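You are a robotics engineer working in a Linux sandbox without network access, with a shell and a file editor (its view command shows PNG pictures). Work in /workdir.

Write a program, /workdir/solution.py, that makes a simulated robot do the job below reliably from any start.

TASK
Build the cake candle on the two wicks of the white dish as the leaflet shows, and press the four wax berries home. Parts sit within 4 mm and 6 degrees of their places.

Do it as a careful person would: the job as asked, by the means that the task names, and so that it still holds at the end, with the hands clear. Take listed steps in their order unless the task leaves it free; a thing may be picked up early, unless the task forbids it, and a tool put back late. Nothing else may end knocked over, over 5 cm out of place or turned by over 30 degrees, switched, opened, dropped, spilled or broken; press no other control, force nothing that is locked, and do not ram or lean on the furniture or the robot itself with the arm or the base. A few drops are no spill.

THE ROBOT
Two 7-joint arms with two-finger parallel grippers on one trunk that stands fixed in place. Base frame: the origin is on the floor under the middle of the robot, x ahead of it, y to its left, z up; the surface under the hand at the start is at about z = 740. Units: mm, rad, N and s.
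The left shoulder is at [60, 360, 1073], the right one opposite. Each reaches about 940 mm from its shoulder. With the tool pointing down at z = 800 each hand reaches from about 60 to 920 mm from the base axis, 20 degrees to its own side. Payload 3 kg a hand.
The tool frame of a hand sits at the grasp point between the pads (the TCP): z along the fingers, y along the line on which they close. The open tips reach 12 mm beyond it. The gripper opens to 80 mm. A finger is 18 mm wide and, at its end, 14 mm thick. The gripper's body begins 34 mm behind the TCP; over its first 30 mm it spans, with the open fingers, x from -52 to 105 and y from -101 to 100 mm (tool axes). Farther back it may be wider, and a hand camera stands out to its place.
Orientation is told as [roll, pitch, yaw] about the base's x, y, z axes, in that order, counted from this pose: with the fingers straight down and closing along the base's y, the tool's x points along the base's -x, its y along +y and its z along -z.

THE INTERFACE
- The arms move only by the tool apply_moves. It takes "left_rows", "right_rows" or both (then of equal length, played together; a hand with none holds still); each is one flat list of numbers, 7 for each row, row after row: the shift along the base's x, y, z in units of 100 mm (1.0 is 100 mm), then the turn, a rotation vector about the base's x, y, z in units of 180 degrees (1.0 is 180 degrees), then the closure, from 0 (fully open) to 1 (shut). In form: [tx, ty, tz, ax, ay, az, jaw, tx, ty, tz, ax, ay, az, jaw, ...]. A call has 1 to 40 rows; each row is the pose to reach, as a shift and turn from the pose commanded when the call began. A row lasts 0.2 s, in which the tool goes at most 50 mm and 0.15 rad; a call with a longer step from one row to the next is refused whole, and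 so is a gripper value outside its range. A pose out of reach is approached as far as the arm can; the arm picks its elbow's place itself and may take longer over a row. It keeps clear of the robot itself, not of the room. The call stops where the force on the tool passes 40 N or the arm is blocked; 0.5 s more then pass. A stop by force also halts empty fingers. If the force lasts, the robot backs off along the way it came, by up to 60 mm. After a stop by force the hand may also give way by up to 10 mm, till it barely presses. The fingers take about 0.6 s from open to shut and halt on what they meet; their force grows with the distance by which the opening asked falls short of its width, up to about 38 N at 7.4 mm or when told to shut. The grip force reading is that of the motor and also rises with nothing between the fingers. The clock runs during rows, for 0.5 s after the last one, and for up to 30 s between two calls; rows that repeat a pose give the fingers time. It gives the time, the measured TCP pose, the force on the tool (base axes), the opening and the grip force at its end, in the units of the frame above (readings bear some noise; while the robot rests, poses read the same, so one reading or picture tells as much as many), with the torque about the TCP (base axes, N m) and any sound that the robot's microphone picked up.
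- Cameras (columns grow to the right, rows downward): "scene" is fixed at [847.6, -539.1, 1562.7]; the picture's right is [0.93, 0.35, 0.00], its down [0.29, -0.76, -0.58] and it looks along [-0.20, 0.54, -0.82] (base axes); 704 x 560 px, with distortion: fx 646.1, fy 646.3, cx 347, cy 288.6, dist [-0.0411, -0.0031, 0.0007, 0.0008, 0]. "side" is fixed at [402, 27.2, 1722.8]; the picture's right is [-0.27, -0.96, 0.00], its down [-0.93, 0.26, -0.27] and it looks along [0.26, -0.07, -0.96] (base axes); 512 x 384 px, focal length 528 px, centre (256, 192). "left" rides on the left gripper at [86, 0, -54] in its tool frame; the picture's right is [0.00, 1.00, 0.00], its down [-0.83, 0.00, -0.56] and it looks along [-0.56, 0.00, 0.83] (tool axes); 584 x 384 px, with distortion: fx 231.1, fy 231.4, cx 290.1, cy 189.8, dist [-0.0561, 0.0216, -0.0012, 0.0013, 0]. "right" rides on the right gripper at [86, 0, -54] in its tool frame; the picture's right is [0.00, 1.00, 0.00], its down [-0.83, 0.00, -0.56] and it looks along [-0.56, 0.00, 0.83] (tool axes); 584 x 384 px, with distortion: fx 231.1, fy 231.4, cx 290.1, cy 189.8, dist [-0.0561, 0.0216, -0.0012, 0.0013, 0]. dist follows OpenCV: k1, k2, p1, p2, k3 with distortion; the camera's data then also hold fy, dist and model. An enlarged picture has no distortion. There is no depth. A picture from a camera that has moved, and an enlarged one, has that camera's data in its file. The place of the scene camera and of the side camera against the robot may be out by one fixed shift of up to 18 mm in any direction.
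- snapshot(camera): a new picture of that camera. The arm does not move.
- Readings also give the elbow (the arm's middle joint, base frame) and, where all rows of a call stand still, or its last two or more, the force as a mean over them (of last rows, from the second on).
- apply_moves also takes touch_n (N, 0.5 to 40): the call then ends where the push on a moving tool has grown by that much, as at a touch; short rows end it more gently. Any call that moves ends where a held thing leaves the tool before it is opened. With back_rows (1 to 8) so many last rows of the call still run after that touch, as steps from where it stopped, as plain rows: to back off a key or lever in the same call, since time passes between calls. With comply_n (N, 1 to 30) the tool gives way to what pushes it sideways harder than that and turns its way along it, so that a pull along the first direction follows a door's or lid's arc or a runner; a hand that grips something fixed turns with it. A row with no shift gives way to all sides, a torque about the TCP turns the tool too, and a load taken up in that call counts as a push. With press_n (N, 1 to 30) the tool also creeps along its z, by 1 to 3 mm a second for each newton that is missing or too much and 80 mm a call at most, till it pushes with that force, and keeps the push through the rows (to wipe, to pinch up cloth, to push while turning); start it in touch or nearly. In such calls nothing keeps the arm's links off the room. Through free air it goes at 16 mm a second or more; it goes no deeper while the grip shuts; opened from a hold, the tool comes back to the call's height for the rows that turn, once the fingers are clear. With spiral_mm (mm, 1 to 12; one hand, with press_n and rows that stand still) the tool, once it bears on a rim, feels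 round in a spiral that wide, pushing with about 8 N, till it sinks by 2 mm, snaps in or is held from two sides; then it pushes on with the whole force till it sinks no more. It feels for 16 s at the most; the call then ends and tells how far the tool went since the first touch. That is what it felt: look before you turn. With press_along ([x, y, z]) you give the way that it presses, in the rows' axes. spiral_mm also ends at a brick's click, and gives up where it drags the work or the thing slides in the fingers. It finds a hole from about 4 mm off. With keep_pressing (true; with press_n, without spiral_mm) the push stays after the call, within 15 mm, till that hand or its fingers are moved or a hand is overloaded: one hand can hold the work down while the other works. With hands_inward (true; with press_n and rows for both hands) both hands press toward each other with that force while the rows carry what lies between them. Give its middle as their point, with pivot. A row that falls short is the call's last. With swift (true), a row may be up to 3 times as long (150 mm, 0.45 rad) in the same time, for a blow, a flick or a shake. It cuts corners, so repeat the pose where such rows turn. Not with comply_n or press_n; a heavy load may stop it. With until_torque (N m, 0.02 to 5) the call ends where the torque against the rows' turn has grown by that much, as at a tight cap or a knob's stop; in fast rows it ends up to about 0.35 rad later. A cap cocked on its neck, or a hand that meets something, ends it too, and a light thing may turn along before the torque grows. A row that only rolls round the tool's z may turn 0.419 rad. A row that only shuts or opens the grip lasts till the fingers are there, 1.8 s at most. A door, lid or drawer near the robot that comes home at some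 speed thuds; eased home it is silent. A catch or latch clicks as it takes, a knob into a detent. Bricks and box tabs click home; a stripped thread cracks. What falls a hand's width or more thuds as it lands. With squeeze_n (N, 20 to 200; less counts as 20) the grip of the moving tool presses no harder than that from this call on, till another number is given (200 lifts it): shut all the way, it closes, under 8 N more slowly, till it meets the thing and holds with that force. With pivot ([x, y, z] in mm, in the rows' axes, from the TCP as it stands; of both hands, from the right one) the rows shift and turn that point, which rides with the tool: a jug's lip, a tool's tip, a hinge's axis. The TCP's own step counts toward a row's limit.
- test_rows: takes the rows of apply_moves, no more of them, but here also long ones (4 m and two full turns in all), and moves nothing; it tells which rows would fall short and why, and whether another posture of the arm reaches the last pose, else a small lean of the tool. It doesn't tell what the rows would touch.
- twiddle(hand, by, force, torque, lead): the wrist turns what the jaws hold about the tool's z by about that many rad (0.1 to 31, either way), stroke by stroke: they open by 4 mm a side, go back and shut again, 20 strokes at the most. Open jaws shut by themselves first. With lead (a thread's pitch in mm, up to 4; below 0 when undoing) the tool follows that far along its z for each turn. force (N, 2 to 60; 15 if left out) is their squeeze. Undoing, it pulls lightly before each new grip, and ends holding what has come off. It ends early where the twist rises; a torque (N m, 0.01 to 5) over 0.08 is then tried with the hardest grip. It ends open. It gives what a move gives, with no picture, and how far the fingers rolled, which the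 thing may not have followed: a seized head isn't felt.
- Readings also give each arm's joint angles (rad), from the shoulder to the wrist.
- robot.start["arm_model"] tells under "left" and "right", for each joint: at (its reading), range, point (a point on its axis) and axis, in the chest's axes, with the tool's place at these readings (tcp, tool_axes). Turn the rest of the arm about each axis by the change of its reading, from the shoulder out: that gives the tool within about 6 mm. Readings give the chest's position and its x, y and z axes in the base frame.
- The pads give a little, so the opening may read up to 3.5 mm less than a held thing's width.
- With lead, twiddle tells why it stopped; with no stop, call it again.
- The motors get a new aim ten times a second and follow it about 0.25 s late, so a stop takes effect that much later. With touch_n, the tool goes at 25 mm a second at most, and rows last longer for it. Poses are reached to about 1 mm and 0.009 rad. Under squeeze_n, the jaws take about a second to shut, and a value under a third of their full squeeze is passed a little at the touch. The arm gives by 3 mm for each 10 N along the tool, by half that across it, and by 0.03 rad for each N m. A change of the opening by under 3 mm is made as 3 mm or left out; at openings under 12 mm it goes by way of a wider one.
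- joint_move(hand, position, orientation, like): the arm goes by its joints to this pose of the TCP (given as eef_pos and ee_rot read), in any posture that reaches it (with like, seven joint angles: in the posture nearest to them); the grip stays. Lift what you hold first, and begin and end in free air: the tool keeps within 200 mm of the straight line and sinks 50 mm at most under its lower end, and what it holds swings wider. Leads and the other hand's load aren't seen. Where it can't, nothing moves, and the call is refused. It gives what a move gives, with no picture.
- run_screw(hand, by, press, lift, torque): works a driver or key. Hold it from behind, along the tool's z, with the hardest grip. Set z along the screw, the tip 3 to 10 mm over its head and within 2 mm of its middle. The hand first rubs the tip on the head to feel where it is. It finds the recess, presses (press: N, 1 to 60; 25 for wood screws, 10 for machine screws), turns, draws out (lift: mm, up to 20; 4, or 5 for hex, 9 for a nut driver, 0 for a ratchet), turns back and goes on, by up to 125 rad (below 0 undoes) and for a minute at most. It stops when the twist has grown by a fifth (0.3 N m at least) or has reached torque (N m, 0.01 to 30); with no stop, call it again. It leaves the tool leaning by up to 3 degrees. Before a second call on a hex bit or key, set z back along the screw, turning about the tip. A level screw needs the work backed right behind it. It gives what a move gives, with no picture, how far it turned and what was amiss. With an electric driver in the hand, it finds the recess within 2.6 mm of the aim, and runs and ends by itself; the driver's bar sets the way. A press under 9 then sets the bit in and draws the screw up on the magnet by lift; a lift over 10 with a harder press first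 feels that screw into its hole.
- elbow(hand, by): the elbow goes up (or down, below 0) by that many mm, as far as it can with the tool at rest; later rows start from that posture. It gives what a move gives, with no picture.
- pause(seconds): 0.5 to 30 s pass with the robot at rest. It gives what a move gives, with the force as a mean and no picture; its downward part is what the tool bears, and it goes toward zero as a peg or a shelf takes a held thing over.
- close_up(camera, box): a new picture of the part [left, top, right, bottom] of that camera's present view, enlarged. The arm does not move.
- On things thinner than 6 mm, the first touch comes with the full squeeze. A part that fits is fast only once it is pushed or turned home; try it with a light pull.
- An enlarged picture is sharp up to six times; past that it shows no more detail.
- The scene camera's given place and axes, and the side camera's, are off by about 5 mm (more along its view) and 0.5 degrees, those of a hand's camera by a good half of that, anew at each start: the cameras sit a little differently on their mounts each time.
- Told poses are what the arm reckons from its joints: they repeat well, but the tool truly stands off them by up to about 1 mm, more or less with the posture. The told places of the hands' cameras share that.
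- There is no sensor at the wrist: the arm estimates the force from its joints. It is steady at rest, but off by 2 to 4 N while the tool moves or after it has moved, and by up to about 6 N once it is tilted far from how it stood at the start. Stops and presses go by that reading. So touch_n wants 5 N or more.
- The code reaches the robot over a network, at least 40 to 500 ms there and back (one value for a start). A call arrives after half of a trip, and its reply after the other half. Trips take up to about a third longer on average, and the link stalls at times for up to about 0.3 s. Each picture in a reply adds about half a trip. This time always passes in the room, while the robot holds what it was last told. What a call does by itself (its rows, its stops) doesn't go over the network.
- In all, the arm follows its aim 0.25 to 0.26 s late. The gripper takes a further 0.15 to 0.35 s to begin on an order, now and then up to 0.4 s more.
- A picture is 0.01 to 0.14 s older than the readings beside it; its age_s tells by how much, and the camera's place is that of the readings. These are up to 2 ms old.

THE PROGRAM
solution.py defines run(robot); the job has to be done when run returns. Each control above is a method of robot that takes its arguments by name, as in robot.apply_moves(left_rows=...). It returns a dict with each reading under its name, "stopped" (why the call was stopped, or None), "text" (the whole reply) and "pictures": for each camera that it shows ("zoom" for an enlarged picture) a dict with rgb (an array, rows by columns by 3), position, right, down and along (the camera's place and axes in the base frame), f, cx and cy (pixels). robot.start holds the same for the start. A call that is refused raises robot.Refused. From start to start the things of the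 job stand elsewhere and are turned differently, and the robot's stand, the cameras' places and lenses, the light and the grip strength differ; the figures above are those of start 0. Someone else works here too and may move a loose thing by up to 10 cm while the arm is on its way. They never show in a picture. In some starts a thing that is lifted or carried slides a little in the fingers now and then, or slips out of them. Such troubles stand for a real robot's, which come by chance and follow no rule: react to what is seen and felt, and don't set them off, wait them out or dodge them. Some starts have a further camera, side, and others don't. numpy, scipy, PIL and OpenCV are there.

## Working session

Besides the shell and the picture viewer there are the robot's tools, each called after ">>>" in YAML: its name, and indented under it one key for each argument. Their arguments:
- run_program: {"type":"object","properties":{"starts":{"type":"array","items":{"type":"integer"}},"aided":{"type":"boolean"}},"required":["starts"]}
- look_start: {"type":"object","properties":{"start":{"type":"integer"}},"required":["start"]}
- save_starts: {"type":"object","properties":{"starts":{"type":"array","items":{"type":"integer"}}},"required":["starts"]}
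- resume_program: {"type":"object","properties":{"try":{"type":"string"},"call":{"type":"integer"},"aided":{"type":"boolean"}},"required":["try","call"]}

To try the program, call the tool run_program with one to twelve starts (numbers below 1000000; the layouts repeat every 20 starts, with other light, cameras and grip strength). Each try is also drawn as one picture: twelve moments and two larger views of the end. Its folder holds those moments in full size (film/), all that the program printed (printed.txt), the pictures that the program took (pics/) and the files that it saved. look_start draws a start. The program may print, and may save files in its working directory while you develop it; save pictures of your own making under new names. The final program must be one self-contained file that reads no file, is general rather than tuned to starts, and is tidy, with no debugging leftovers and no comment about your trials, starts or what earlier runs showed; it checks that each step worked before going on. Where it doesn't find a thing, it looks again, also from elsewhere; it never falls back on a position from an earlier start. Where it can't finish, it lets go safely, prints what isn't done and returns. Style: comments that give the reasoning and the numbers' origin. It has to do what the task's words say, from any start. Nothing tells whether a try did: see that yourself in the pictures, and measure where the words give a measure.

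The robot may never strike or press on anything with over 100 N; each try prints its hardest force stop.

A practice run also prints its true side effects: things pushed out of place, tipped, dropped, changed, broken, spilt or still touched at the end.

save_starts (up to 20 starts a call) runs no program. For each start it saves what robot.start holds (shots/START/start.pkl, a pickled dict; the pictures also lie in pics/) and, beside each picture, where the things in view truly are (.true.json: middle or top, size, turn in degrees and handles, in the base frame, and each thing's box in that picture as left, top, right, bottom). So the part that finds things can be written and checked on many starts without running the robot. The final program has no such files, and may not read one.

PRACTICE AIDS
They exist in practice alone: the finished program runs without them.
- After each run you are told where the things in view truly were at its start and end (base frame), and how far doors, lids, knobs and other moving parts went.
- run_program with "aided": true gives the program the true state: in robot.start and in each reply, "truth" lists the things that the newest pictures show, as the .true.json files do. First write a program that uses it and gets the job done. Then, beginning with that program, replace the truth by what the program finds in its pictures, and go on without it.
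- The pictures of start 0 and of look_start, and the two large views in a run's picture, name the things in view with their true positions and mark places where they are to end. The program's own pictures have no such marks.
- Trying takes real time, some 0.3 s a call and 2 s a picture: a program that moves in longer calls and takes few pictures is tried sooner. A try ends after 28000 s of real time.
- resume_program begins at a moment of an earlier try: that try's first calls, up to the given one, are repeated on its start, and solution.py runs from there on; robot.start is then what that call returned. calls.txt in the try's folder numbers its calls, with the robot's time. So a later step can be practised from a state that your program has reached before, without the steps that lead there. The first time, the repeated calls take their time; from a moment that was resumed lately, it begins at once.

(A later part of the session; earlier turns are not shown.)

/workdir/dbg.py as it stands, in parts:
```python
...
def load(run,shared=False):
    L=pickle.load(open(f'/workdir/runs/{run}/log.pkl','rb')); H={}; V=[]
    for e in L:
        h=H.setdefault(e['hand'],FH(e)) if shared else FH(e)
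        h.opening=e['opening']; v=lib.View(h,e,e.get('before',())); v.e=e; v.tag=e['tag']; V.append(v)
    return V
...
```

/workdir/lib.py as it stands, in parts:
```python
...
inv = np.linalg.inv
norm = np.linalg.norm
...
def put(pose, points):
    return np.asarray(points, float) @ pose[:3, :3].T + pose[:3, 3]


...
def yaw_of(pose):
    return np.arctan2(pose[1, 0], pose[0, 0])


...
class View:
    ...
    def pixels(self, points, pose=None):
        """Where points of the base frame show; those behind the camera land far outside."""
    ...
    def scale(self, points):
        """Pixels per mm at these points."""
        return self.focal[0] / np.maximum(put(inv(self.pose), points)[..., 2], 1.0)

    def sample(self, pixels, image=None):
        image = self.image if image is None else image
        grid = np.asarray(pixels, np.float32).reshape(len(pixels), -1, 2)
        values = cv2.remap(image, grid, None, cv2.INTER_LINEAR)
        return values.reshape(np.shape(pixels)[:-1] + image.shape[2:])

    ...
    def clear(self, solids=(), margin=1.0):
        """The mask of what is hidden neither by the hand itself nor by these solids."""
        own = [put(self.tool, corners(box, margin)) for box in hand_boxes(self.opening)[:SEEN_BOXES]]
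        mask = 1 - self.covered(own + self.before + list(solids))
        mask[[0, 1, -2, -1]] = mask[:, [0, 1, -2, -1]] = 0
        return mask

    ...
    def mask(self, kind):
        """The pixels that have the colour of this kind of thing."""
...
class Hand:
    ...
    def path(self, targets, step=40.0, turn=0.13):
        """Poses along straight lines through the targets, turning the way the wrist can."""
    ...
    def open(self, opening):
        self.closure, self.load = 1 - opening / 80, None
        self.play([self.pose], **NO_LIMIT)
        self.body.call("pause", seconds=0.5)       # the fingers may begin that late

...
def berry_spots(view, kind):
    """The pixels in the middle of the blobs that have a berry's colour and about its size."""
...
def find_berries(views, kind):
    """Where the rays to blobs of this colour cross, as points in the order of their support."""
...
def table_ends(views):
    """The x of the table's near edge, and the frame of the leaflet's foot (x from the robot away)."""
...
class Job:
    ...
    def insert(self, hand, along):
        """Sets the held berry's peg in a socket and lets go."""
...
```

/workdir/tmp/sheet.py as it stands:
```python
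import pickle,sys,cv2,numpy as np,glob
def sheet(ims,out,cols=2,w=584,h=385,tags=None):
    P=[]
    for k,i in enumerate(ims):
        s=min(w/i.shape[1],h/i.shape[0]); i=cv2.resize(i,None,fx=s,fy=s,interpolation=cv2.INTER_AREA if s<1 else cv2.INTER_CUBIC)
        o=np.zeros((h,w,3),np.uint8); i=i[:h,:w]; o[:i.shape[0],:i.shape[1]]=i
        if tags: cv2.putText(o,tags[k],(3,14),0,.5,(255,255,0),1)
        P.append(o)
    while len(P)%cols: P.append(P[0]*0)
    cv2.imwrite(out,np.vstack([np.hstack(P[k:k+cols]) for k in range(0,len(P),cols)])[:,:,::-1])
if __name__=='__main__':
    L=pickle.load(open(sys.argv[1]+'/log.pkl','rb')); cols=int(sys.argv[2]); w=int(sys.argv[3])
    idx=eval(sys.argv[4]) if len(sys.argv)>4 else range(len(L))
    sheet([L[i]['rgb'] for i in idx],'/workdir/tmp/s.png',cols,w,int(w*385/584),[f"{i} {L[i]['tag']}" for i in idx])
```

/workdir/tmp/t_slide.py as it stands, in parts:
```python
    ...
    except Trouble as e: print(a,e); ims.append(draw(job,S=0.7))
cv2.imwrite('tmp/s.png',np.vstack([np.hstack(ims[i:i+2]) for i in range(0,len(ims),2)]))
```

>>> run_program:
  starts: [52,53,54,55,56,57,58,59,65,66,69]

```text
start 52: the program ran to its end; ended at 1003 s after 710 calls; force stops 0; side effects: none; picture: runs/037_start52/film.png
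truly, at the start (base frame, mm): wicked cake dish middle [699.0, 55.0, 787.0], turned -81.0 degrees; brown wax sponge middle [750.0, 213.0, 747.0], turned -1.0 degrees; wax cream layer middle [536.0, -63.0, 745.0], turned -40.0 degrees; pink wax sponge middle [471.0, -211.0, 747.0], turned -137.0 degrees; wax cream layer middle [531.0, 118.0, 745.0], turned 1.0 degrees; yellow wax sponge middle [547.0, 234.0, 747.0], turned 1.0 degrees; green wax icing middle [830.0, -135.0, 746.0], turned 46.0 degrees; wax strawberry middle [872.0, 192.0, 750.0], turned -3.0 degrees; wax blackberry middle [728.0, 278.0, 749.0], turned 7.0 degrees; wax blackberry middle [579.0, 46.0, 749.0], turned -5.0 degrees; wax strawberry middle [853.0, 69.0, 750.0], turned 9.0 degrees; red tape gun middle [653.0, 376.0, 769.0], turned 0.0 degrees; unwicked tin middle [670.0, -358.0, 753.0], turned -90.0 degrees; brown carton right bottom flap middle [540.0, 555.0, 744.0], turned to -0.0 degrees (shut 90.0, open 0.0); unwicked tin middle [762.0, -358.0, 753.0], turned -90.0 degrees; brown carton right wall middle [620.0, 555.0, 744.0], turned to 2.0 degrees (shut 90.0, open 0.0)
truly, at the end (base frame, mm): wicked cake dish middle [699.0, 55.0, 787.0], turned -81.0 degrees; brown wax sponge middle [699.0, 56.0, 756.0], turned -82.0 degrees; wax cream layer middle [699.0, 55.0, 792.0], turned 99.0 degrees; pink wax sponge middle [698.0, 55.0, 780.0], turned -82.0 degrees; wax cream layer middle [699.0, 55.0, 768.0], turned 98.0 degrees; yellow wax sponge middle [699.0, 54.0, 804.0], turned -81.0 degrees; green wax icing middle [699.0, 56.0, 816.0], turned 98.0 degrees; wax strawberry middle [692.0, 104.0, 829.0], turned 53.0 degrees; wax blackberry middle [697.0, 69.0, 827.0], turned 114.0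 degrees; wax blackberry middle [701.0, 43.0, 827.0], turned 83.0 degrees; wax strawberry middle [706.0, 9.0, 829.0], turned -67.0 degrees; brown carton back bottom flap middle [536.0, 585.0, 750.0], turned to 0.0 degrees (shut 90.0, open 0.0); red tape gun middle [653.0, 376.0, 769.0], turned 0.0 degrees; unwicked tin middle [670.0, -450.0, 753.0], turned -90.0 degrees; unwicked tin middle [670.0, -358.0, 753.0], turned -90.0 degrees; brown carton back wall middle [620.0, 585.0, 750.0], turned to 178.0 degrees (shut 90.0, open 0.0)
truly, parts that move: brown carton right bottom flap turns from 90 (shut) to 0 (open) degrees: -0 at the start, -0 to -0 on the way, -0 at the end; brown carton right wall turns from 90 (shut) to 0 (open) degrees: 2 at the start, 2 to 2 on the way, 2 at the end; brown carton back bottom flap turns from 90 (shut) to 0 (open) degrees: 0 at the start, 0 to 0 on the way, 0 at the end; brown carton back wall turns from 90 (shut) to 0 (open) degrees: 178 at the start, 178 to 178 on the way, 178 at the end; brown carton right top flap turns from 90 (shut) to 0 (open) degrees: -0 at the start, -0 to -0 on the way, -0 at the end; brown carton back top flap turns from 90 (shut) to 0 (open) degrees: 0 at the start, 0 to 0 on the way, 0 at the end
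The cake candle is built and its berries are home.

start 53: the program ran to its end; ended at 987 s after 711 calls; force stops 0; side effects: none; picture: runs/037_start53/film.png
truly, at the start (base frame, mm): wicked cake dish middle [595.0, 47.0, 787.0], turned -90.0 degrees; brown wax sponge middle [679.0, 202.0, 747.0], turned -8.0 degrees; wax cream layer middle [438.0, -96.0, 745.0], turned 0.0 degrees; pink wax sponge middle [559.0, -213.0, 747.0], turned -47.0 degrees; wax cream layer middle [428.0, 61.0, 745.0], turned 29.0 degrees; yellow wax sponge middle [502.0, 221.0, 747.0], turned -92.0 degrees; green wax icing middle [693.0, -128.0, 746.0], turned 49.0 degrees; wax strawberry middle [552.0, -95.0, 750.0], turned -88.0 degrees; wax blackberry middle [388.0, -28.0, 749.0], turned -73.0 degrees; wax blackberry middle [493.0, -27.0, 749.0], turned 76.0 degrees; wax strawberry middle [727.0, 277.0, 750.0], turned 29.0 degrees; red tape gun middle [553.0, 376.0, 769.0], turned 0.0 degrees; unwicked tin middle [662.0, -358.0, 753.0], turned -90.0 degrees; wick bar middle [767.0, -338.0, 745.0], turned 0.0 degrees; unwicked tin middle [570.0, -358.0, 753.0], turned -90.0 degrees; berry block middle [690.0, 35.0, 748.0], turned -90.0 degrees
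truly, at the end (base frame, mm): wicked cake dish middle [595.0, 47.0, 787.0], turned -90.0 degrees; brown wax sponge middle [595.0, 47.0, 756.0], turned 90.0 degrees; wax cream layer middle [595.0, 46.0, 792.0], turned -90.0 degrees; pink wax sponge middle [594.0, 47.0, 780.0], turned 91.0 degrees; wax cream layer middle [594.0, 46.0, 768.0], turned 90.0 degrees; yellow wax sponge middle [594.0, 47.0, 804.0], turned -89.0 degrees; green wax icing middle [595.0, 46.0, 816.0], turned 91.0 degrees; wax strawberry middle [596.0, -2.0, 829.0], turned 45.0 degrees; wax blackberry middle [594.0, 59.0, 827.0], turned -90.0 degrees; wax blackberry middle [595.0, 33.0, 827.0], turned 76.0 degrees; wax strawberry middle [594.0, 94.0, 829.0], turned -132.0 degrees; red tape gun middle [553.0, 376.0, 769.0], turned 0.0 degrees; unwicked tin middle [570.0, -450.0, 753.0], turned -90.0 degrees; unwicked tin middle [570.0, -358.0, 753.0], turned -90.0 degrees; brown carton back wall middle [520.0, 585.0, 750.0], turned to 178.0 degrees (shut 90.0, open 0.0); brown carton back bottom flap middle [436.0, 585.0, 750.0], turned to 0.0 degrees (shut 90.0, open 0.0)
truly, parts that move: brown carton right wall turns from 90 (shut) to 0 (open) degrees: 2 at the start, 2 to 2 on the way, 2 at the end; brown carton right bottom flap turns from 90 (shut) to 0 (open) degrees: -0 at the start, -0 to -0 on the way, -0 at the end; brown carton right top flap turns from 90 (shut) to 0 (open) degrees: -0 at the start, -0 to -0 on the way, -0 at the end; brown carton back wall turns from 90 (shut) to 0 (open) degrees: 178 at the start, 178 to 178 on the way, 178 at the end; brown carton back bottom flap turns from 90 (shut) to 0 (open) degrees: 0 at the start, 0 to 0 on the way, 0 at the end; brown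 carton back top flap turns from 90 (shut) to 0 (open) degrees: 0 at the start, 0 to 0 on the way, 0 at the end
Starting afresh: the brown is not where it was.
Starting afresh: the left hand fell short by 0 mm and 0.01 rad (stopped in row 3 (left hand): the held thing left the tool; the commanded pose is now the measured one).
The cake candle is built and its berries are home.

start 54: the program ran to its end; ended at 1164 s after 767 calls; force stops 0; side effects: none; picture: runs/037_start54/film.png
truly, at the start (base frame, mm): wicked cake dish middle [635.0, 35.0, 787.0], turned -90.0 degrees; brown wax sponge middle [693.0, 227.0, 747.0], turned 153.0 degrees; wax cream layer middle [762.0, -189.0, 745.0], turned -136.0 degrees; pink wax sponge middle [566.0, -127.0, 747.0], turned 101.0 degrees; wax cream layer middle [537.0, 163.0, 745.0], turned -1.0 degrees; yellow wax sponge middle [530.0, 253.0, 747.0], turned -15.0 degrees; green wax icing middle [498.0, 18.0, 746.0], turned 162.0 degrees; wax strawberry middle [548.0, 94.0, 750.0], turned -143.0 degrees; wax blackberry middle [742.0, -89.0, 749.0], turned -29.0 degrees; wax blackberry middle [833.0, -99.0, 749.0], turned -127.0 degrees; wax strawberry middle [790.0, 45.0, 750.0], turned 7.0 degrees; unwicked tin middle [620.0, -358.0, 753.0], turned -90.0 degrees; unwicked tin middle [712.0, -358.0, 753.0], turned -90.0 degrees; wick bar middle [817.0, -338.0, 745.0], turned 0.0 degrees; red tape gun middle [603.0, 376.0, 769.0], turned 0.0 degrees; unwicked tin middle [620.0, -450.0, 753.0], turned -90.0 degrees
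truly, at the end (base frame, mm): wicked cake dish middle [636.0, 33.0, 787.0], turned -91.0 degrees; brown wax sponge middle [637.0, 33.0, 756.0], turned 89.0 degrees; wax cream layer middle [637.0, 33.0, 792.0], turned -91.0 degrees; pink wax sponge middle [636.0, 33.0, 780.0], turned 89.0 degrees; wax cream layer middle [636.0, 32.0, 768.0], turned 89.0 degrees; yellow wax sponge middle [636.0, 34.0, 804.0], turned -91.0 degrees; green wax icing middle [636.0, 33.0, 816.0], turned -91.0 degrees; wax strawberry middle [636.0, -15.0, 829.0], turned -135.0 degrees; wax blackberry middle [636.0, 20.0, 827.0], turned -92.0 degrees; wax blackberry middle [833.0, -99.0, 749.0], turned -127.0 degrees; wax strawberry middle [637.0, 81.0, 829.0], turned -116.0 degrees; red tape gun middle [603.0, 376.0, 769.0], turned 0.0 degrees; unwicked tin middle [620.0, -450.0, 753.0], turned -90.0 degrees; brown carton right bottom flap middle [490.0, 555.0, 744.0], turned to -0.0 degrees (shut 90.0, open 0.0); unwicked tin middle [620.0, -358.0, 753.0], turned -90.0 degrees; brown carton back bottom flap middle [486.0, 585.0, 750.0], turned to 0.0 degrees (shut 90.0, open 0.0)
truly, parts that move: brown carton right bottom flap turns from 90 (shut) to 0 (open) degrees: -0 at the start, -0 to -0 on the way, -0 at the end; brown carton back bottom flap turns from 90 (shut) to 0 (open) degrees: 0 at the start, 0 to 0 on the way, 0 at the end; brown carton right wall turns from 90 (shut) to 0 (open) degrees: 2 at the start, 2 to 2 on the way, 2 at the end; brown carton back wall turns from 90 (shut) to 0 (open) degrees: 178 at the start, 178 to 178 on the way, 178 at the end; brown carton right top flap turns from 90 (shut) to 0 (open) degrees: -0 at the start, -0 to -0 on the way, -0 at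 the end
Starting afresh: no blackberry shows.
Starting afresh: no blackberry shows.
Starting afresh: no blackberry shows.
Starting afresh: no blackberry shows.
Starting afresh: no blackberry shows.
Not done: a blackberry.

start 55: the program ran to its end; ended at 1050 s after 796 calls; force stops 0; side effects: none; picture: runs/037_start55/film.png
truly, at the start (base frame, mm): wicked cake dish middle [560.0, -33.0, 787.0], turned 121.0 degrees; brown wax sponge middle [608.0, 121.0, 747.0], turned 2.0 degrees; wax cream layer middle [464.0, -174.0, 745.0], turned 1.0 degrees; pink wax sponge middle [462.0, -261.0, 747.0], turned 0.0 degrees; wax cream layer middle [411.0, 0.0, 745.0], turned -74.0 degrees; yellow wax sponge middle [450.0, 130.0, 747.0], turned 16.0 degrees; green wax icing middle [593.0, -234.0, 746.0], turned -83.0 degrees; wax strawberry middle [422.0, -117.0, 750.0], turned -50.0 degrees; wax blackberry middle [696.0, -254.0, 749.0], turned -14.0 degrees; wax blackberry middle [675.0, -195.0, 749.0], turned 72.0 degrees; wax strawberry middle [720.0, 146.0, 750.0], turned 40.0 degrees; red tape gun middle [553.0, 276.0, 769.0], turned 0.0 degrees; unwicked tin middle [570.0, -458.0, 753.0], turned -90.0 degrees; unwicked tin middle [662.0, -458.0, 753.0], turned -90.0 degrees; unwicked tin middle [570.0, -550.0, 753.0], turned -90.0 degrees; brown carton right top flap middle [600.0, 455.0, 744.0], turned to -0.0 degrees (shut 90.0, open 0.0)
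truly, at the end (base frame, mm): wicked cake dish middle [560.0, -33.0, 787.0], turned 122.0 degrees; brown wax sponge middle [560.0, -32.0, 756.0], turned 121.0 degrees; wax cream layer middle [561.0, -33.0, 792.0], turned -58.0 degrees; pink wax sponge middle [561.0, -33.0, 780.0], turned -58.0 degrees; wax cream layer middle [561.0, -34.0, 768.0], turned -58.0 degrees; yellow wax sponge middle [561.0, -34.0, 804.0], turned 122.0 degrees; green wax icing middle [559.0, -33.0, 816.0], turned -58.0 degrees; wax strawberry middle [584.0, -74.0, 829.0], turned 77.0 degrees; wax blackberry middle [553.0, -22.0, 827.0], turned -40.0 degrees; wax blackberry middle [566.0, -44.0, 827.0], turned -12.0 degrees; wax strawberry middle [534.0, 8.0, 829.0], turned 77.0 degrees; brown carton back wall middle [520.0, 485.0, 750.0], turned to 178.0 degrees (shut 90.0, open 0.0); brown carton back bottom flap middle [436.0, 485.0, 750.0], turned to 0.0 degrees (shut 90.0, open 0.0); unwicked tin middle [570.0, -458.0, 753.0], turned -90.0 degrees; red tape gun middle [553.0, 276.0, 769.0], turned 0.0 degrees; brown carton back top flap middle [604.0, 485.0, 750.0], turned to 0.0 degrees (shut 90.0, open 0.0)
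truly, parts that move: brown carton right top flap turns from 90 (shut) to 0 (open) degrees: -0 at the start, -0 to -0 on the way, -0 at the end; brown carton back wall turns from 90 (shut) to 0 (open) degrees: 178 at the start, 178 to 178 on the way, 178 at the end; brown carton back bottom flap turns from 90 (shut) to 0 (open) degrees: 0 at the start, 0 to 0 on the way, 0 at the end; brown carton right wall turns from 90 (shut) to 0 (open) degrees: 2 at the start, 2 to 2 on the way, 2 at the end; brown carton back top flap turns from 90 (shut) to 0 (open) degrees: 0 at the start, 0 to 0 on the way, 0 at the end; brown carton right bottom flap turns from 90 (shut) to 0 (open) degrees: -0 at the start, -0 to -0 on the way, -0 at the end
Starting afresh: the blackberry is not where it was.
The cake candle is built and its berries are home.

start 56: the program ran to its end; ended at 1117 s after 726 calls; force stops 0; side effects: none; picture: runs/037_start56/film.png
truly, at the start (base frame, mm): wicked cake dish middle [459.0, 60.0, 787.0], turned 175.0 degrees; brown wax sponge middle [611.0, 216.0, 747.0], turned -168.0 degrees; wax cream layer middle [502.0, -65.0, 745.0], turned -16.0 degrees; pink wax sponge middle [434.0, -171.0, 747.0], turned 177.0 degrees; wax cream layer middle [431.0, 157.0, 745.0], turned -4.0 degrees; yellow wax sponge middle [440.0, 261.0, 747.0], turned 4.0 degrees; green wax icing middle [638.0, -155.0, 746.0], turned 172.0 degrees; wax strawberry middle [584.0, 91.0, 750.0], turned 47.0 degrees; wax blackberry middle [766.0, -39.0, 749.0], turned -86.0 degrees; wax blackberry middle [534.0, -99.0, 759.0], turned 102.0 degrees; wax strawberry middle [627.0, -72.0, 750.0], turned 84.0 degrees; red tape gun middle [553.0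, 376.0, 769.0], turned 0.0 degrees; unwicked tin middle [570.0, -358.0, 753.0], turned -90.0 degrees; unwicked tin middle [662.0, -358.0, 753.0], turned -90.0 degrees; unwicked tin middle [570.0, -450.0, 753.0], turned -90.0 degrees; unwicked tin middle [662.0, -450.0, 753.0], turned -90.0 degrees
truly, at the end (base frame, mm): wicked cake dish middle [459.0, 60.0, 787.0], turned 175.0 degrees; brown wax sponge middle [459.0, 60.0, 756.0], turned 175.0 degrees; wax cream layer middle [459.0, 60.0, 792.0], turned -5.0 degrees; pink wax sponge middle [459.0, 60.0, 780.0], turned 175.0 degrees; wax cream layer middle [459.0, 60.0, 768.0], turned 175.0 degrees; yellow wax sponge middle [459.0, 61.0, 804.0], turned 175.0 degrees; green wax icing middle [459.0, 59.0, 816.0], turned 176.0 degrees; wax strawberry middle [507.0, 56.0, 829.0], turned -49.0 degrees; wax blackberry middle [446.0, 60.0, 827.0], turned 12.0 degrees; wax blackberry middle [472.0, 58.0, 827.0], turned -20.0 degrees; wax strawberry middle [411.0, 63.0, 829.0], turned -25.0 degrees; red tape gun middle [553.0, 376.0, 769.0], turned 0.0 degrees; unwicked tin middle [570.0, -450.0, 753.0], turned -90.0 degrees; unwicked tin middle [570.0, -358.0, 753.0], turned -90.0 degrees; brown carton right wall middle [520.0, 555.0, 744.0], turned to 2.0 degrees (shut 90.0, open 0.0); brown carton right bottom flap middle [440.0, 555.0, 744.0], turned to -0.0 degrees (shut 90.0, open 0.0)
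truly, parts that move: brown carton right wall turns from 90 (shut) to 0 (open) degrees: 2 at the start, 2 to 2 on the way, 2 at the end; brown carton right bottom flap turns from 90 (shut) to 0 (open) degrees: -0 at the start, -0 to -0 on the way, -0 at the end; brown carton right top flap turns from 90 (shut) to 0 (open) degrees: -0 at the start, -0 to -0 on the way, -0 at the end; brown carton back wall turns from 90 (shut) to 0 (open) degrees: 178 at the start, 178 to 178 on the way, 178 at the end; brown carton back bottom flap turns from 90 (shut) to 0 (open) degrees: 0 at the start, 0 to 0 on the way, 0 at the end
Starting afresh: the right hand fell short by 0 mm and 0.01 rad (stopped in row 3 (right hand): the held thing left the tool; the commanded pose is now the measured one).
The cake candle is built and its berries are home.

start 57: the program ran to its end; ended at 906 s after 638 calls; force stops 0; side effects: none; picture: runs/037_start57/film.png
truly, at the start (base frame, mm): wicked cake dish middle [599.0, 91.0, 787.0], turned -96.0 degrees; brown wax sponge middle [720.0, 277.0, 747.0], turned 62.0 degrees; wax cream layer middle [459.0, -43.0, 745.0], turned 1.0 degrees; pink wax sponge middle [433.0, -156.0, 747.0], turned 66.0 degrees; wax cream layer middle [436.0, 157.0, 745.0], turned 92.0 degrees; yellow wax sponge middle [483.0, 294.0, 747.0], turned 146.0 degrees; green wax icing middle [736.0, -110.0, 746.0], turned 154.0 degrees; wax strawberry middle [606.0, -56.0, 750.0], turned -162.0 degrees; wax blackberry middle [587.0, 261.0, 749.0], turned -147.0 degrees; wax blackberry middle [772.0, 15.0, 749.0], turned 75.0 degrees; wax strawberry middle [499.0, 82.0, 750.0], turned -140.0 degrees; unwicked tin middle [570.0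, -308.0, 753.0], turned -90.0 degrees; red tape gun middle [554.0, 425.0, 769.0], turned 0.0 degrees; unwicked tin middle [662.0, -308.0, 753.0], turned -90.0 degrees; unwicked tin middle [570.0, -400.0, 753.0], turned -90.0 degrees; unwicked tin middle [662.0, -400.0, 753.0], turned -90.0 degrees
truly, at the end (base frame, mm): wicked cake dish middle [599.0, 91.0, 787.0], turned -96.0 degrees; brown wax sponge middle [599.0, 91.0, 756.0], turned -95.0 degrees; wax cream layer middle [598.0, 92.0, 768.0], turned -96.0 degrees; pink wax sponge middle [599.0, 91.0, 780.0], turned 85.0 degrees; wax cream layer middle [599.0, 90.0, 792.0], turned 84.0 degrees; yellow wax sponge middle [600.0, 92.0, 804.0], turned 84.0 degrees; green wax icing middle [599.0, 90.0, 816.0], turned -96.0 degrees; wax strawberry middle [604.0, 138.0, 829.0], turned -140.0 degrees; wax blackberry middle [597.0, 77.0, 827.0], turned 101.0 degrees; wax blackberry middle [600.0, 103.0, 827.0], turned 70.0 degrees; wax strawberry middle [594.0, 42.0, 829.0], turned -138.0 degrees; red tape gun middle [554.0, 425.0, 769.0], turned 0.0 degrees; unwicked tin middle [570.0, -400.0, 753.0], turned -90.0 degrees; unwicked tin middle [570.0, -308.0, 753.0], turned -90.0 degrees; unwicked tin middle [662.0, -400.0, 753.0], turned -90.0 degrees; unwicked tin middle [662.0, -308.0, 753.0], turned -90.0 degrees
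truly, parts that move: brown carton right wall turns from 90 (shut) to 0 (open) degrees: 2 at the start, 2 to 2 on the way, 2 at the end; brown carton right bottom flap turns from 90 (shut) to 0 (open) degrees: -0 at the start, -0 to -0 on the way, -0 at the end; brown carton back wall turns from 90 (shut) to 0 (open) degrees: 178 at the start, 178 to 178 on the way, 178 at the end; brown carton back bottom flap turns from 90 (shut) to 0 (open) degrees: 0 at the start, 0 to 0 on the way, 0 at the end; brown carton back top flap turns from 90 (shut) to 0 (open) degrees: 0 at the start, 0 to 0 on the way, 0 at the end
Starting afresh: the cream is not where it was.
The cake candle is built and its berries are home.

start 58: the program ran to its end; ended at 1179 s after 873 calls; force stops 0; side effects: none; picture: runs/037_start58/film.png
truly, at the start (base frame, mm): wicked cake dish middle [589.0, 58.0, 787.0], turned -92.0 degrees; brown wax sponge middle [693.0, 204.0, 747.0], turned 80.0 degrees; wax cream layer middle [466.0, -95.0, 745.0], turned -7.0 degrees; pink wax sponge middle [461.0, -207.0, 747.0], turned -104.0 degrees; wax cream layer middle [498.0, 203.0, 745.0], turned -5.0 degrees; yellow wax sponge middle [423.0, 82.0, 747.0], turned 106.0 degrees; green wax icing middle [694.0, -161.0, 746.0], turned -57.0 degrees; wax strawberry middle [395.0, -80.0, 750.0], turned -176.0 degrees; wax blackberry middle [583.0, -78.0, 749.0], turned 159.0 degrees; wax blackberry middle [492.0, 115.0, 749.0], turned 106.0 degrees; wax strawberry middle [768.0, -21.0, 750.0], turned 20.0 degrees; unwicked tin middle [570.0, -358.0, 753.0], turned -90.0 degrees; red tape gun middle [553.0, 376.0, 769.0], turned 0.0 degrees; unwicked tin middle [662.0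, -358.0, 753.0], turned -90.0 degrees; unwicked tin middle [570.0, -450.0, 753.0], turned -90.0 degrees; unwicked tin middle [662.0, -450.0, 753.0], turned -90.0 degrees
truly, at the end (base frame, mm): wicked cake dish middle [589.0, 57.0, 787.0], turned -93.0 degrees; brown wax sponge middle [589.0, 58.0, 756.0], turned 87.0 degrees; wax cream layer middle [589.0, 57.0, 792.0], turned 87.0 degrees; pink wax sponge middle [588.0, 57.0, 780.0], turned -93.0 degrees; wax cream layer middle [589.0, 57.0, 768.0], turned 87.0 degrees; yellow wax sponge middle [589.0, 58.0, 804.0], turned 87.0 degrees; green wax icing middle [590.0, 58.0, 816.0], turned -93.0 degrees; wax strawberry middle [587.0, 10.0, 829.0], turned 129.0 degrees; wax blackberry middle [590.0, 71.0, 827.0], turned 72.0 degrees; wax blackberry middle [589.0, 45.0, 827.0], turned 71.0 degrees; wax strawberry middle [592.0, 106.0, 829.0], turned -107.0 degrees; red tape gun middle [553.0, 376.0, 769.0], turned 0.0 degrees; unwicked tin middle [570.0, -450.0, 753.0], turned -90.0 degrees; unwicked tin middle [570.0, -358.0, 753.0], turned -90.0 degrees; brown carton right wall middle [520.0, 555.0, 744.0], turned to 2.0 degrees (shut 90.0, open 0.0); brown carton back wall middle [520.0, 585.0, 750.0], turned to 178.0 degrees (shut 90.0, open 0.0)
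truly, parts that move: brown carton right wall turns from 90 (shut) to 0 (open) degrees: 2 at the start, 2 to 2 on the way, 2 at the end; brown carton back wall turns from 90 (shut) to 0 (open) degrees: 178 at the start, 178 to 178 on the way, 178 at the end; brown carton back bottom flap turns from 90 (shut) to 0 (open) degrees: 0 at the start, 0 to 0 on the way, 0 at the end; brown carton right top flap turns from 90 (shut) to 0 (open) degrees: -0 at the start, -0 to -0 on the way, -0 at the end; brown carton right bottom flap turns from 90 (shut) to 0 (open) degrees: -0 at the start, -0 to -0 on the way, -0 at the end; brown carton back top flap turns from 90 (shut) to 0 (open) degrees: 0 at the start, 0 to 0 on the way, 0 at the end
Starting afresh: the left hand fell short by 1 mm and 0.00 rad (stopped in row 3 (left hand): the held thing left the tool; the commanded pose is now the measured one).
Starting afresh: the strawberry slipped out of the right hand.
Starting afresh: the blackberry is not where it was.
The cake candle is built and its berries are home.

start 59: the program ran to its end; ended at 986 s after 741 calls; force stops 0; side effects: none; picture: runs/037_start59/film.png
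truly, at the start (base frame, mm): wicked cake dish middle [646.0, 8.0, 787.0], turned -100.0 degrees; brown wax sponge middle [674.0, 182.0, 747.0], turned -40.0 degrees; wax cream layer middle [499.0, -162.0, 745.0], turned 1.0 degrees; pink wax sponge middle [558.0, -236.0, 747.0], turned -175.0 degrees; wax cream layer middle [497.0, -6.0, 745.0], turned -134.0 degrees; yellow wax sponge middle [530.0, 171.0, 747.0], turned 19.0 degrees; green wax icing middle [692.0, -193.0, 746.0], turned -113.0 degrees; wax strawberry middle [793.0, 108.0, 750.0], turned 90.0 degrees; wax blackberry middle [458.0, 87.0, 749.0], turned 72.0 degrees; wax blackberry middle [473.0, -99.0, 749.0], turned -99.0 degrees; wax strawberry middle [411.0, 149.0, 750.0], turned 158.0 degrees; red tape gun middle [603.0, 326.0, 769.0], turned 0.0 degrees; unwicked tin middle [620.0, -408.0, 753.0], turned -90.0 degrees; brown carton right bottom flap middle [490.0, 505.0, 744.0], turned to -0.0 degrees (shut 90.0, open 0.0); unwicked tin middle [712.0, -408.0, 753.0], turned -90.0 degrees; berry block middle [740.0, -15.0, 748.0], turned -90.0 degrees
truly, at the end (base frame, mm): wicked cake dish middle [647.0, 8.0, 787.0], turned -100.0 degrees; brown wax sponge middle [647.0, 9.0, 756.0], turned -99.0 degrees; wax cream layer middle [646.0, 9.0, 792.0], turned -99.0 degrees; pink wax sponge middle [648.0, 8.0, 780.0], turned -100.0 degrees; wax cream layer middle [648.0, 8.0, 768.0], turned -100.0 degrees; yellow wax sponge middle [648.0, 8.0, 804.0], turned 80.0 degrees; green wax icing middle [647.0, 9.0, 816.0], turned -100.0 degrees; wax strawberry middle [639.0, -38.0, 829.0], turned 34.0 degrees; wax blackberry middle [645.0, -4.0, 827.0], turned 80.0 degrees; wax blackberry middle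 [650.0, 22.0, 827.0], turned 95.0 degrees; wax strawberry middle [656.0, 56.0, 829.0], turned -128.0 degrees; brown carton right bottom flap middle [490.0, 505.0, 744.0], turned to -0.0 degrees (shut 90.0, open 0.0); brown carton back bottom flap middle [486.0, 535.0, 750.0], turned to 0.0 degrees (shut 90.0, open 0.0); brown carton right wall middle [570.0, 505.0, 744.0], turned to 2.0 degrees (shut 90.0, open 0.0); red tape gun middle [603.0, 326.0, 769.0], turned 0.0 degrees; unwicked tin middle [620.0, -408.0, 753.0], turned -90.0 degrees
truly, parts that move: brown carton right bottom flap turns from 90 (shut) to 0 (open) degrees: -0 at the start, -0 to -0 on the way, -0 at the end; brown carton back bottom flap turns from 90 (shut) to 0 (open) degrees: 0 at the start, 0 to 0 on the way, 0 at the end; brown carton right wall turns from 90 (shut) to 0 (open) degrees: 2 at the start, 2 to 2 on the way, 2 at the end; brown carton right top flap turns from 90 (shut) to 0 (open) degrees: -0 at the start, -0 to -0 on the way, -0 at the end; brown carton back wall turns from 90 (shut) to 0 (open) degrees: 178 at the start, 178 to 178 on the way, 178 at the end
Starting afresh: the dish is not where it was.
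Starting afresh: the fingers shut to 0 mm on the blackberry.
The cake candle is built and its berries are home.

start 65: the program ran to its end; ended at 808 s after 670 calls; force stops 0; side effects: none; picture: runs/037_start65/film.png
truly, at the start (base frame, mm): wicked cake dish middle [637.0, -58.0, 787.0], turned -94.0 degrees; brown wax sponge middle [661.0, 208.0, 747.0], turned 2.0 degrees; wax cream layer middle [510.0, -139.0, 745.0], turned 0.0 degrees; pink wax sponge middle [527.0, -216.0, 747.0], turned -5.0 degrees; wax cream layer middle [506.0, 184.0, 745.0], turned -162.0 degrees; yellow wax sponge middle [468.0, -39.0, 747.0], turned 142.0 degrees; green wax icing middle [782.0, -181.0, 746.0], turned 147.0 degrees; wax strawberry middle [444.0, 82.0, 750.0], turned -33.0 degrees; wax blackberry middle [821.0, 61.0, 749.0], turned 45.0 degrees; wax blackberry middle [711.0, 130.0, 749.0], turned 136.0 degrees; wax strawberry middle [621.0, 130.0, 750.0], turned 0.0 degrees; red tape gun middle [604.0, 325.0, 769.0], turned 0.0 degrees; unwicked tin middle [620.0, -408.0, 753.0], turned -90.0 degrees; unwicked tin middle [712.0, -408.0, 753.0], turned -90.0 degrees; unwicked tin middle [620.0, -500.0, 753.0], turned -90.0 degrees; brown carton right bottom flap middle [490.0, 505.0, 744.0], turned to -0.0 degrees (shut 90.0, open 0.0)
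truly, at the end (base frame, mm): wicked cake dish middle [638.0, -59.0, 787.0], turned -94.0 degrees; brown wax sponge middle [637.0, -59.0, 756.0], turned -93.0 degrees; wax cream layer middle [639.0, -58.0, 768.0], turned -94.0 degrees; pink wax sponge middle [639.0, -59.0, 780.0], turned -93.0 degrees; wax cream layer middle [638.0, -60.0, 792.0], turned -93.0 degrees; yellow wax sponge middle [638.0, -59.0, 804.0], turned -93.0 degrees; green wax icing middle [639.0, -58.0, 816.0], turned 86.0 degrees; wax strawberry middle [642.0, -10.0, 829.0], turned 42.0 degrees; wax blackberry middle [639.0, -45.0, 827.0], turned 102.0 degrees; wax blackberry middle [638.0, -71.0, 827.0], turned 86.0 degrees; wax strawberry middle [635.0, -106.0, 829.0], turned 53.0 degrees; brown carton back bottom flap middle [486.0, 535.0, 750.0], turned to 0.0 degrees (shut 90.0, open 0.0); brown carton right wall middle [570.0, 505.0, 744.0], turned to 2.0 degrees (shut 90.0, open 0.0); red tape gun middle [604.0, 325.0, 769.0], turned 0.0 degrees; unwicked tin middle [620.0, -408.0, 753.0], turned -90.0 degrees; brown carton back wall middle [570.0, 535.0, 750.0], turned to 178.0 degrees (shut 90.0, open 0.0)
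truly, parts that move: brown carton right bottom flap turns from 90 (shut) to 0 (open) degrees: -0 at the start, -0 to -0 on the way, -0 at the end; brown carton back bottom flap turns from 90 (shut) to 0 (open) degrees: 0 at the start, 0 to 0 on the way, 0 at the end; brown carton right wall turns from 90 (shut) to 0 (open) degrees: 2 at the start, 2 to 2 on the way, 2 at the end; brown carton back wall turns from 90 (shut) to 0 (open) degrees: 178 at the start, 178 to 178 on the way, 178 at the end; brown carton right top flap turns from 90 (shut) to 0 (open) degrees: -0 at the start, -0 to -0 on the way, -0 at the end; brown carton back top flap turns from 90 (shut) to 0 (open) degrees: 0 at the start, 0 to 0 on the way, 0 at the end
The cake candle is built and its berries are home.

start 66: the program ran to its end; ended at 945 s after 684 calls; force stops 0; side effects: none; picture: runs/037_start66/film.png
truly, at the start (base frame, mm): wicked cake dish middle [610.0, 115.0, 787.0], turned -90.0 degrees; brown wax sponge middle [642.0, 257.0, 747.0], turned -2.0 degrees; wax cream layer middle [430.0, -45.0, 745.0], turned 102.0 degrees; pink wax sponge middle [456.0, -165.0, 747.0], turned -165.0 degrees; wax cream layer middle [469.0, 126.0, 745.0], turned -1.0 degrees; yellow wax sponge middle [478.0, 249.0, 747.0], turned -17.0 degrees; green wax icing middle [625.0, -186.0, 746.0], turned -86.0 degrees; wax strawberry middle [762.0, -51.0, 750.0], turned 58.0 degrees; wax blackberry middle [426.0, 64.0, 749.0], turned 128.0 degrees; wax blackberry middle [762.0, -138.0, 749.0], turned 104.0 degrees; wax strawberry middle [542.0, -25.0, 750.0], turned -64.0 degrees; unwicked tin middle [662.0, -358.0, 753.0], turned -90.0 degrees; unwicked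 tin middle [570.0, -358.0, 753.0], turned -90.0 degrees; wick bar middle [767.0, -338.0, 745.0], turned 0.0 degrees; unwicked tin middle [662.0, -450.0, 753.0], turned -90.0 degrees; unwicked tin middle [570.0, -450.0, 753.0], turned -90.0 degrees
truly, at the end (base frame, mm): wicked cake dish middle [610.0, 115.0, 787.0], turned -90.0 degrees; brown wax sponge middle [609.0, 116.0, 756.0], turned -90.0 degrees; wax cream layer middle [609.0, 115.0, 792.0], turned 91.0 degrees; pink wax sponge middle [609.0, 116.0, 780.0], turned 90.0 degrees; wax cream layer middle [610.0, 116.0, 768.0], turned 90.0 degrees; yellow wax sponge middle [610.0, 115.0, 804.0], turned 90.0 degrees; green wax icing middle [609.0, 116.0, 816.0], turned -90.0 degrees; wax strawberry middle [609.0, 164.0, 829.0], turned 74.0 degrees; wax blackberry middle [609.0, 103.0, 827.0], turned -91.0 degrees; wax blackberry middle [609.0, 129.0, 827.0], turned 72.0 degrees; wax strawberry middle [609.0, 68.0, 829.0], turned 60.0 degrees; red tape gun middle [554.0, 375.0, 769.0], turned 0.0 degrees; unwicked tin middle [570.0, -450.0, 753.0], turned -90.0 degrees; unwicked tin middle [570.0, -358.0, 753.0], turned -90.0 degrees; brown carton back wall middle [520.0, 585.0, 750.0], turned to 178.0 degrees (shut 90.0, open 0.0); brown carton back bottom flap middle [436.0, 585.0, 750.0], turned to 0.0 degrees (shut 90.0, open 0.0)
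truly, parts that move: brown carton right wall turns from 90 (shut) to 0 (open) degrees: 2 at the start, 2 to 2 on the way, 2 at the end; brown carton right bottom flap turns from 90 (shut) to 0 (open) degrees: -0 at the start, -0 to -0 on the way, -0 at the end; brown carton right top flap turns from 90 (shut) to 0 (open) degrees: -0 at the start, -0 to -0 on the way, -0 at the end; brown carton back wall turns from 90 (shut) to 0 (open) degrees: 178 at the start, 178 to 178 on the way, 178 at the end; brown carton back bottom flap turns from 90 (shut) to 0 (open) degrees: 0 at the start, 0 to 0 on the way, 0 at the end; brown carton back top flap turns from 90 (shut) to 0 (open) degrees: 0 at the start, 0 to 0 on the way, 0 at the end
Starting afresh: the yellow is not where it was.
The cake candle is built and its berries are home.

start 69: the program ran to its end; ended at 1171 s after 954 calls; force stops 0; side effects: none; picture: runs/037_start69/film.png
truly, at the start (base frame, mm): wicked cake dish middle [528.0, -181.0, 787.0], turned -89.0 degrees; brown wax sponge middle [669.0, 235.0, 747.0], turned 25.0 degrees; wax cream layer middle [509.0, 44.0, 745.0], turned -104.0 degrees; pink wax sponge middle [408.0, -193.0, 747.0], turned 85.0 degrees; wax cream layer middle [502.0, 187.0, 745.0], turned 7.0 degrees; yellow wax sponge middle [506.0, 266.0, 747.0], turned 0.0 degrees; green wax icing middle [638.0, -43.0, 746.0], turned 80.0 degrees; wax strawberry middle [704.0, -160.0, 750.0], turned -1.0 degrees; wax blackberry middle [810.0, 145.0, 749.0], turned -90.0 degrees; wax blackberry middle [802.0, -27.0, 749.0], turned -82.0 degrees; wax strawberry middle [739.0, -82.0, 750.0], turned -91.0 degrees; unwicked tin middle [620.0, -358.0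, 753.0], turned -90.0 degrees; unwicked tin middle [712.0, -358.0, 753.0], turned -90.0 degrees; red tape gun middle [604.0, 375.0, 769.0], turned 0.0 degrees; unwicked tin middle [620.0, -450.0, 753.0], turned -90.0 degrees; unwicked tin middle [712.0, -450.0, 753.0], turned -90.0 degrees
truly, at the end (base frame, mm): wicked cake dish middle [529.0, -179.0, 787.0], turned -89.0 degrees; brown wax sponge middle [529.0, -179.0, 756.0], turned -89.0 degrees; wax cream layer middle [530.0, -179.0, 768.0], turned -89.0 degrees; pink wax sponge middle [530.0, -179.0, 780.0], turned 91.0 degrees; wax cream layer middle [530.0, -180.0, 792.0], turned 91.0 degrees; yellow wax sponge middle [530.0, -179.0, 804.0], turned 91.0 degrees; green wax icing middle [529.0, -179.0, 816.0], turned 91.0 degrees; wax strawberry middle [530.0, -227.0, 829.0], turned -132.0 degrees; wax blackberry middle [529.0, -166.0, 827.0], turned -73.0 degrees; wax blackberry middle [529.0, -192.0, 827.0], turned -102.0 degrees; wax strawberry middle [528.0, -131.0, 829.0], turned 54.0 degrees; red tape gun middle [604.0, 375.0, 769.0], turned 0.0 degrees; unwicked tin middle [620.0, -450.0, 753.0], turned -90.0 degrees; brown carton right bottom flap middle [490.0, 555.0, 744.0], turned to -0.0 degrees (shut 90.0, open 0.0); unwicked tin middle [620.0, -358.0, 753.0], turned -90.0 degrees; brown carton back bottom flap middle [486.0, 585.0, 750.0], turned to 0.0 degrees (shut 90.0, open 0.0)
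truly, parts that move: brown carton right bottom flap turns from 90 (shut) to 0 (open) degrees: -0 at the start, -0 to -0 on the way, -0 at the end; brown carton back bottom flap turns from 90 (shut) to 0 (open) degrees: 0 at the start, 0 to 0 on the way, 0 at the end; brown carton right wall turns from 90 (shut) to 0 (open) degrees: 2 at the start, 2 to 2 on the way, 2 at the end; brown carton right top flap turns from 90 (shut) to 0 (open) degrees: -0 at the start, -0 to -0 on the way, -0 at the end; brown carton back wall turns from 90 (shut) to 0 (open) degrees: 178 at the start, 178 to 178 on the way, 178 at the end
Starting afresh: the dish is not where it was.
Starting afresh: the left hand fell short by 1 mm and 0.01 rad (stopped in row 3 (left hand): the held thing left the tool; the commanded pose is now the measured one).
The cake candle is built and its berries are home.
```

```bash
cd /workdir; ls runs/037_start54 | grep state | tr '\n' ' '; cat > tmp/t54.py <<'E'
import sys; sys.path.insert(0,'/workdir')
from lib import *
import dbg,pickle
V=dbg.load('037_start54')
sv=[v for v in V[2:12]]
for v in sv: v.hand.mount=[w for w in V if w.hand.name==v.hand.name][-1].hand.mount; v.hand.wood=[w for w in V if w.hand.name==v.hand.name][-1].hand.wood
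P=np.array([833,-99,749.])
near,foot=table_ends(sv); print(near,foot[:2,3],np.degrees(yaw_of(foot)), put(inv(foot),P))
print(np.round(find_berries(sv,'blackberry')))
ims=[]
for v in sv:
    px=v.pixels(P); sp=berry_spots(v,'blackberry'); print(v.hand.name,np.round(px),v.sample(px[None],v.clear())[0], np.round(norm(sp-px,axis=1).min(initial=999),1), round(float(v.scale(P)),2))
    x,y=np.clip(px.astype(int),25,v.size-25); c=v.rgb[y-25:y+25,x-25:x+25]; m=v.mask('blackberry')[y-25:y+25,x-25:x+25]
    ims.append(np.vstack([cv2.resize(c[...,::-1],(150,150)),cv2.resize(np.dstack([m*255]*3).astype(np.uint8),(150,150),interpolation=0)]))
cv2.imwrite('tmp/s.png',np.hstack(ims))
E
python tmp/t54.py; for r in 55 58 59; do grep -B5 TROUBLE runs/037_start$r/notes.txt | grep -v slab | cut -c1-150; done; grep -B4 TROUBLE runs/034_start47/notes.txt | cut -c1-150
```

```text
state_102.pkl state_115.pkl state_130.pkl state_162.pkl state_176.pkl state_196.pkl state_206.pkl state_221.pkl state_248.pkl state_26.pkl state_287.pkl state_316.pkl state_332.pkl state_359.pkl state_383.pkl state_39.pkl state_409.pkl state_433.pkl state_458.pkl state_476.pkl state_510.pkl state_59.pkl state_590.pkl state_606.pkl state_682.pkl state_718.pkl state_746.pkl state_75.pkl state_85.pkl 399.0 [825.   0.] -2.86240522611176 [ 12.93384279 -98.47698061   9.        ]
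[[ 740.  -89.  750.]
 [ 832. -100.  754.]]
left [145. 275.] 0 1.9 0.56
left [145. 156.] 1 1.0 0.7
left [374. 316.] 1 2.2 0.66
left [558. 117.] 1 4.4 0.69
left [337. 339.] 1 36.2 0.43
right [330. 279.] 1 1.4 0.56
right [322. 220.] 1 1.3 0.59
right [165. 197.] 1 2.3 0.72
right [151.  83.] 1 1.6 0.7
right [202. 292.] 0 44.9 0.52
33 c198 held [-0.05 0.00 -0.01] [-0.04 -0.17 0.02] 1.00
33 c198 dish [562.3 -32.1 740.3] [0.31 0.00] 1.00
33 c200 thread 0 0.83 [-0.50 -1.50 0.90]
34 c204 face green 0.96
34 c204 >> add_berry -13.0 blackberry
36 c214 TROUBLE the blackberry is not where it was
17 c81 >> add_layer
17 c85 untwist right [-0.03 -0.35 -0.11 2.50 -0.04 0.99 -0.10] None
18 c90 measure pink [460.2 -207.3 740.1] [0.68 0.00] 0.00 1.00
18 c90 grasp left 0.10 False [460.2 -207.3 754.6] [0.00 0.00 0.00] [30.0 2.58]
18 c94 shut 49.9 21.2
18 c95 TROUBLE the left hand fell short by 1 mm and 0.00 rad (stopped in row 3 (left hand): the held thing left the tool; the commanded pose is now th
--
35 c170 untwist left [-0.27 -0.34 0.13 2.49 0.05 1.00 -0.18] None
37 c180 measure strawberry [394.6 -78.9 751.5] [1.73 0.05] 57.4 0.98
37 c180 grasp right 6.02 False [390.2 -78.0 759.3] [-0.00 30.0 0.00] [2.99 4.43]
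37 c184 shut 19.2 21.0
37 c189 SOUND [heard: thud]
37 c189 TROUBLE the strawberry slipped out of the right hand
--
74 c428 press 10 [589.6 43.4 854.8] [-4.80 -0.20 10.5]
74 c429 press 12 [590.0 43.1 854.7] [-5.00 0.10 12.1]
74 c430 SOUND [heard: snap]
74 c430 press 14 [589.3 43.2 853.8] [-5.10 0.80 13.0]
74 c432 >> add_berry 13.0 blackberry
76 c444 TROUBLE the blackberry is not where it was
19 c92 shut 49.9 28.3
19 c93 >> thread right
20 c97 held [-0.53 -0.81 0.16] [0.09 -0.58 -0.33] 0.97
20 c97 dish [647.9 7.37 740.0] [0.16 0.00] 0.04
21 c101 dish [649.3 8.52 740.0] [1.89 0.00] 0.33
21 c101 TROUBLE the dish is not where it was
--
47 c249 face green 0.96
47 c249 >> add_berry -13.0 blackberry
49 c258 measure blackberry [475.1 -96.6 750.4] [1.19 0.01] 87.7 0.85
49 c258 grasp right 0.00 True [475.4 -94.3 755.0] [-0.00 -2.25 0.00] [30.0 2.63]
49 c265 shut 0.00 26.7
49 c267 TROUBLE the fingers shut to 0 mm on the blackberry
30 c193 >> add_berry -13.0 blackberry
32 c202 measure blackberry [644.4 -50.9 750.2] [1.45 0.08] 87.7 0.85
32 c202 grasp right 0.81 True [645.0 -48.8 756.3] [-0.00 -2.28 0.00] [30.0 3.99]
32 c209 shut 0.00 25.2
32 c211 TROUBLE the fingers shut to 0 mm on the blackberry
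```

View /workdir/tmp/s.png

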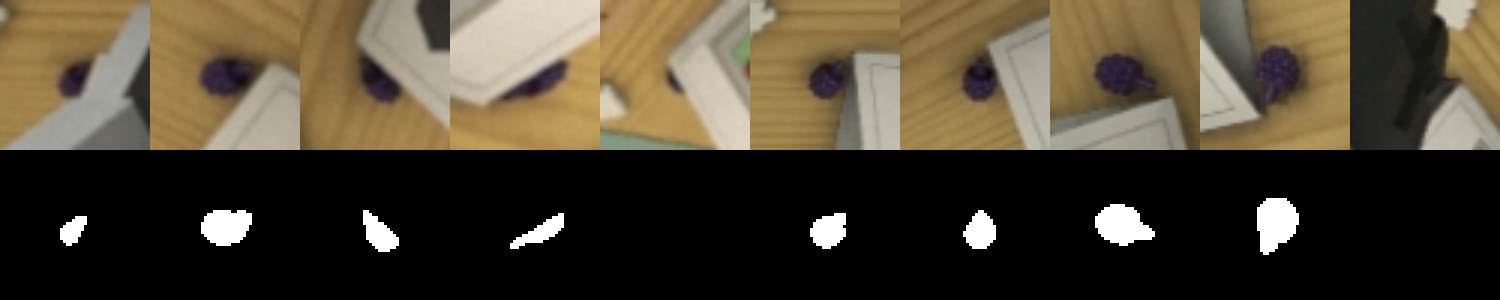

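```bash
cd /workdir && python - <<'E'
import json,glob,numpy as np
for s in range(20):
    T={}
    for f in glob.glob(f'shots/{s}/**/*.true.json',recursive=True):
        d=json.load(open(f)); d=d if isinstance(d,list) else d.get('things',d)
        for t in d:
            key=(t['name'],tuple(t.get('middle',t.get('top',[0,0,0]))))
            T[key]=t
    L=[(t['name'][:8],[int(v) for v in t['middle']],[int(v) for v in t['size']],t.get('turn',t.get('turn_deg'))) for k,t in T.items() if 'leaflet' in k[0]]
    far=max([(k[1][0],k[1][1],k[0]) for k in T if 'wax' in k[0]])
    print(s,sorted(L,key=lambda l:-l[1][1]),far)
E
```

```text
0 [] (0, 0, 'yellow wax sponge')
1 [] (0, 0, 'yellow wax sponge')
2 [] (0, 0, 'yellow wax sponge')
3 [] (0, 0, 'yellow wax sponge')
4 [] (0, 0, 'yellow wax sponge')
5 [] (0, 0, 'yellow wax sponge')
6 [] (0, 0, 'yellow wax sponge')
7 [] (0, 0, 'yellow wax sponge')
8 [] (0, 0, 'yellow wax sponge')
9 [] (0, 0, 'yellow wax sponge')
10 [] (0, 0, 'yellow wax sponge')Traceback (most recent call last):
  File "<stdin>", line 9, in <module>
KeyError: 'middle'
```

```bash
cd /workdir && python tmp/sheet.py runs/037_start54 3 584 "[2,3,7,8,9,10]"
```

```text
(no output)
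```

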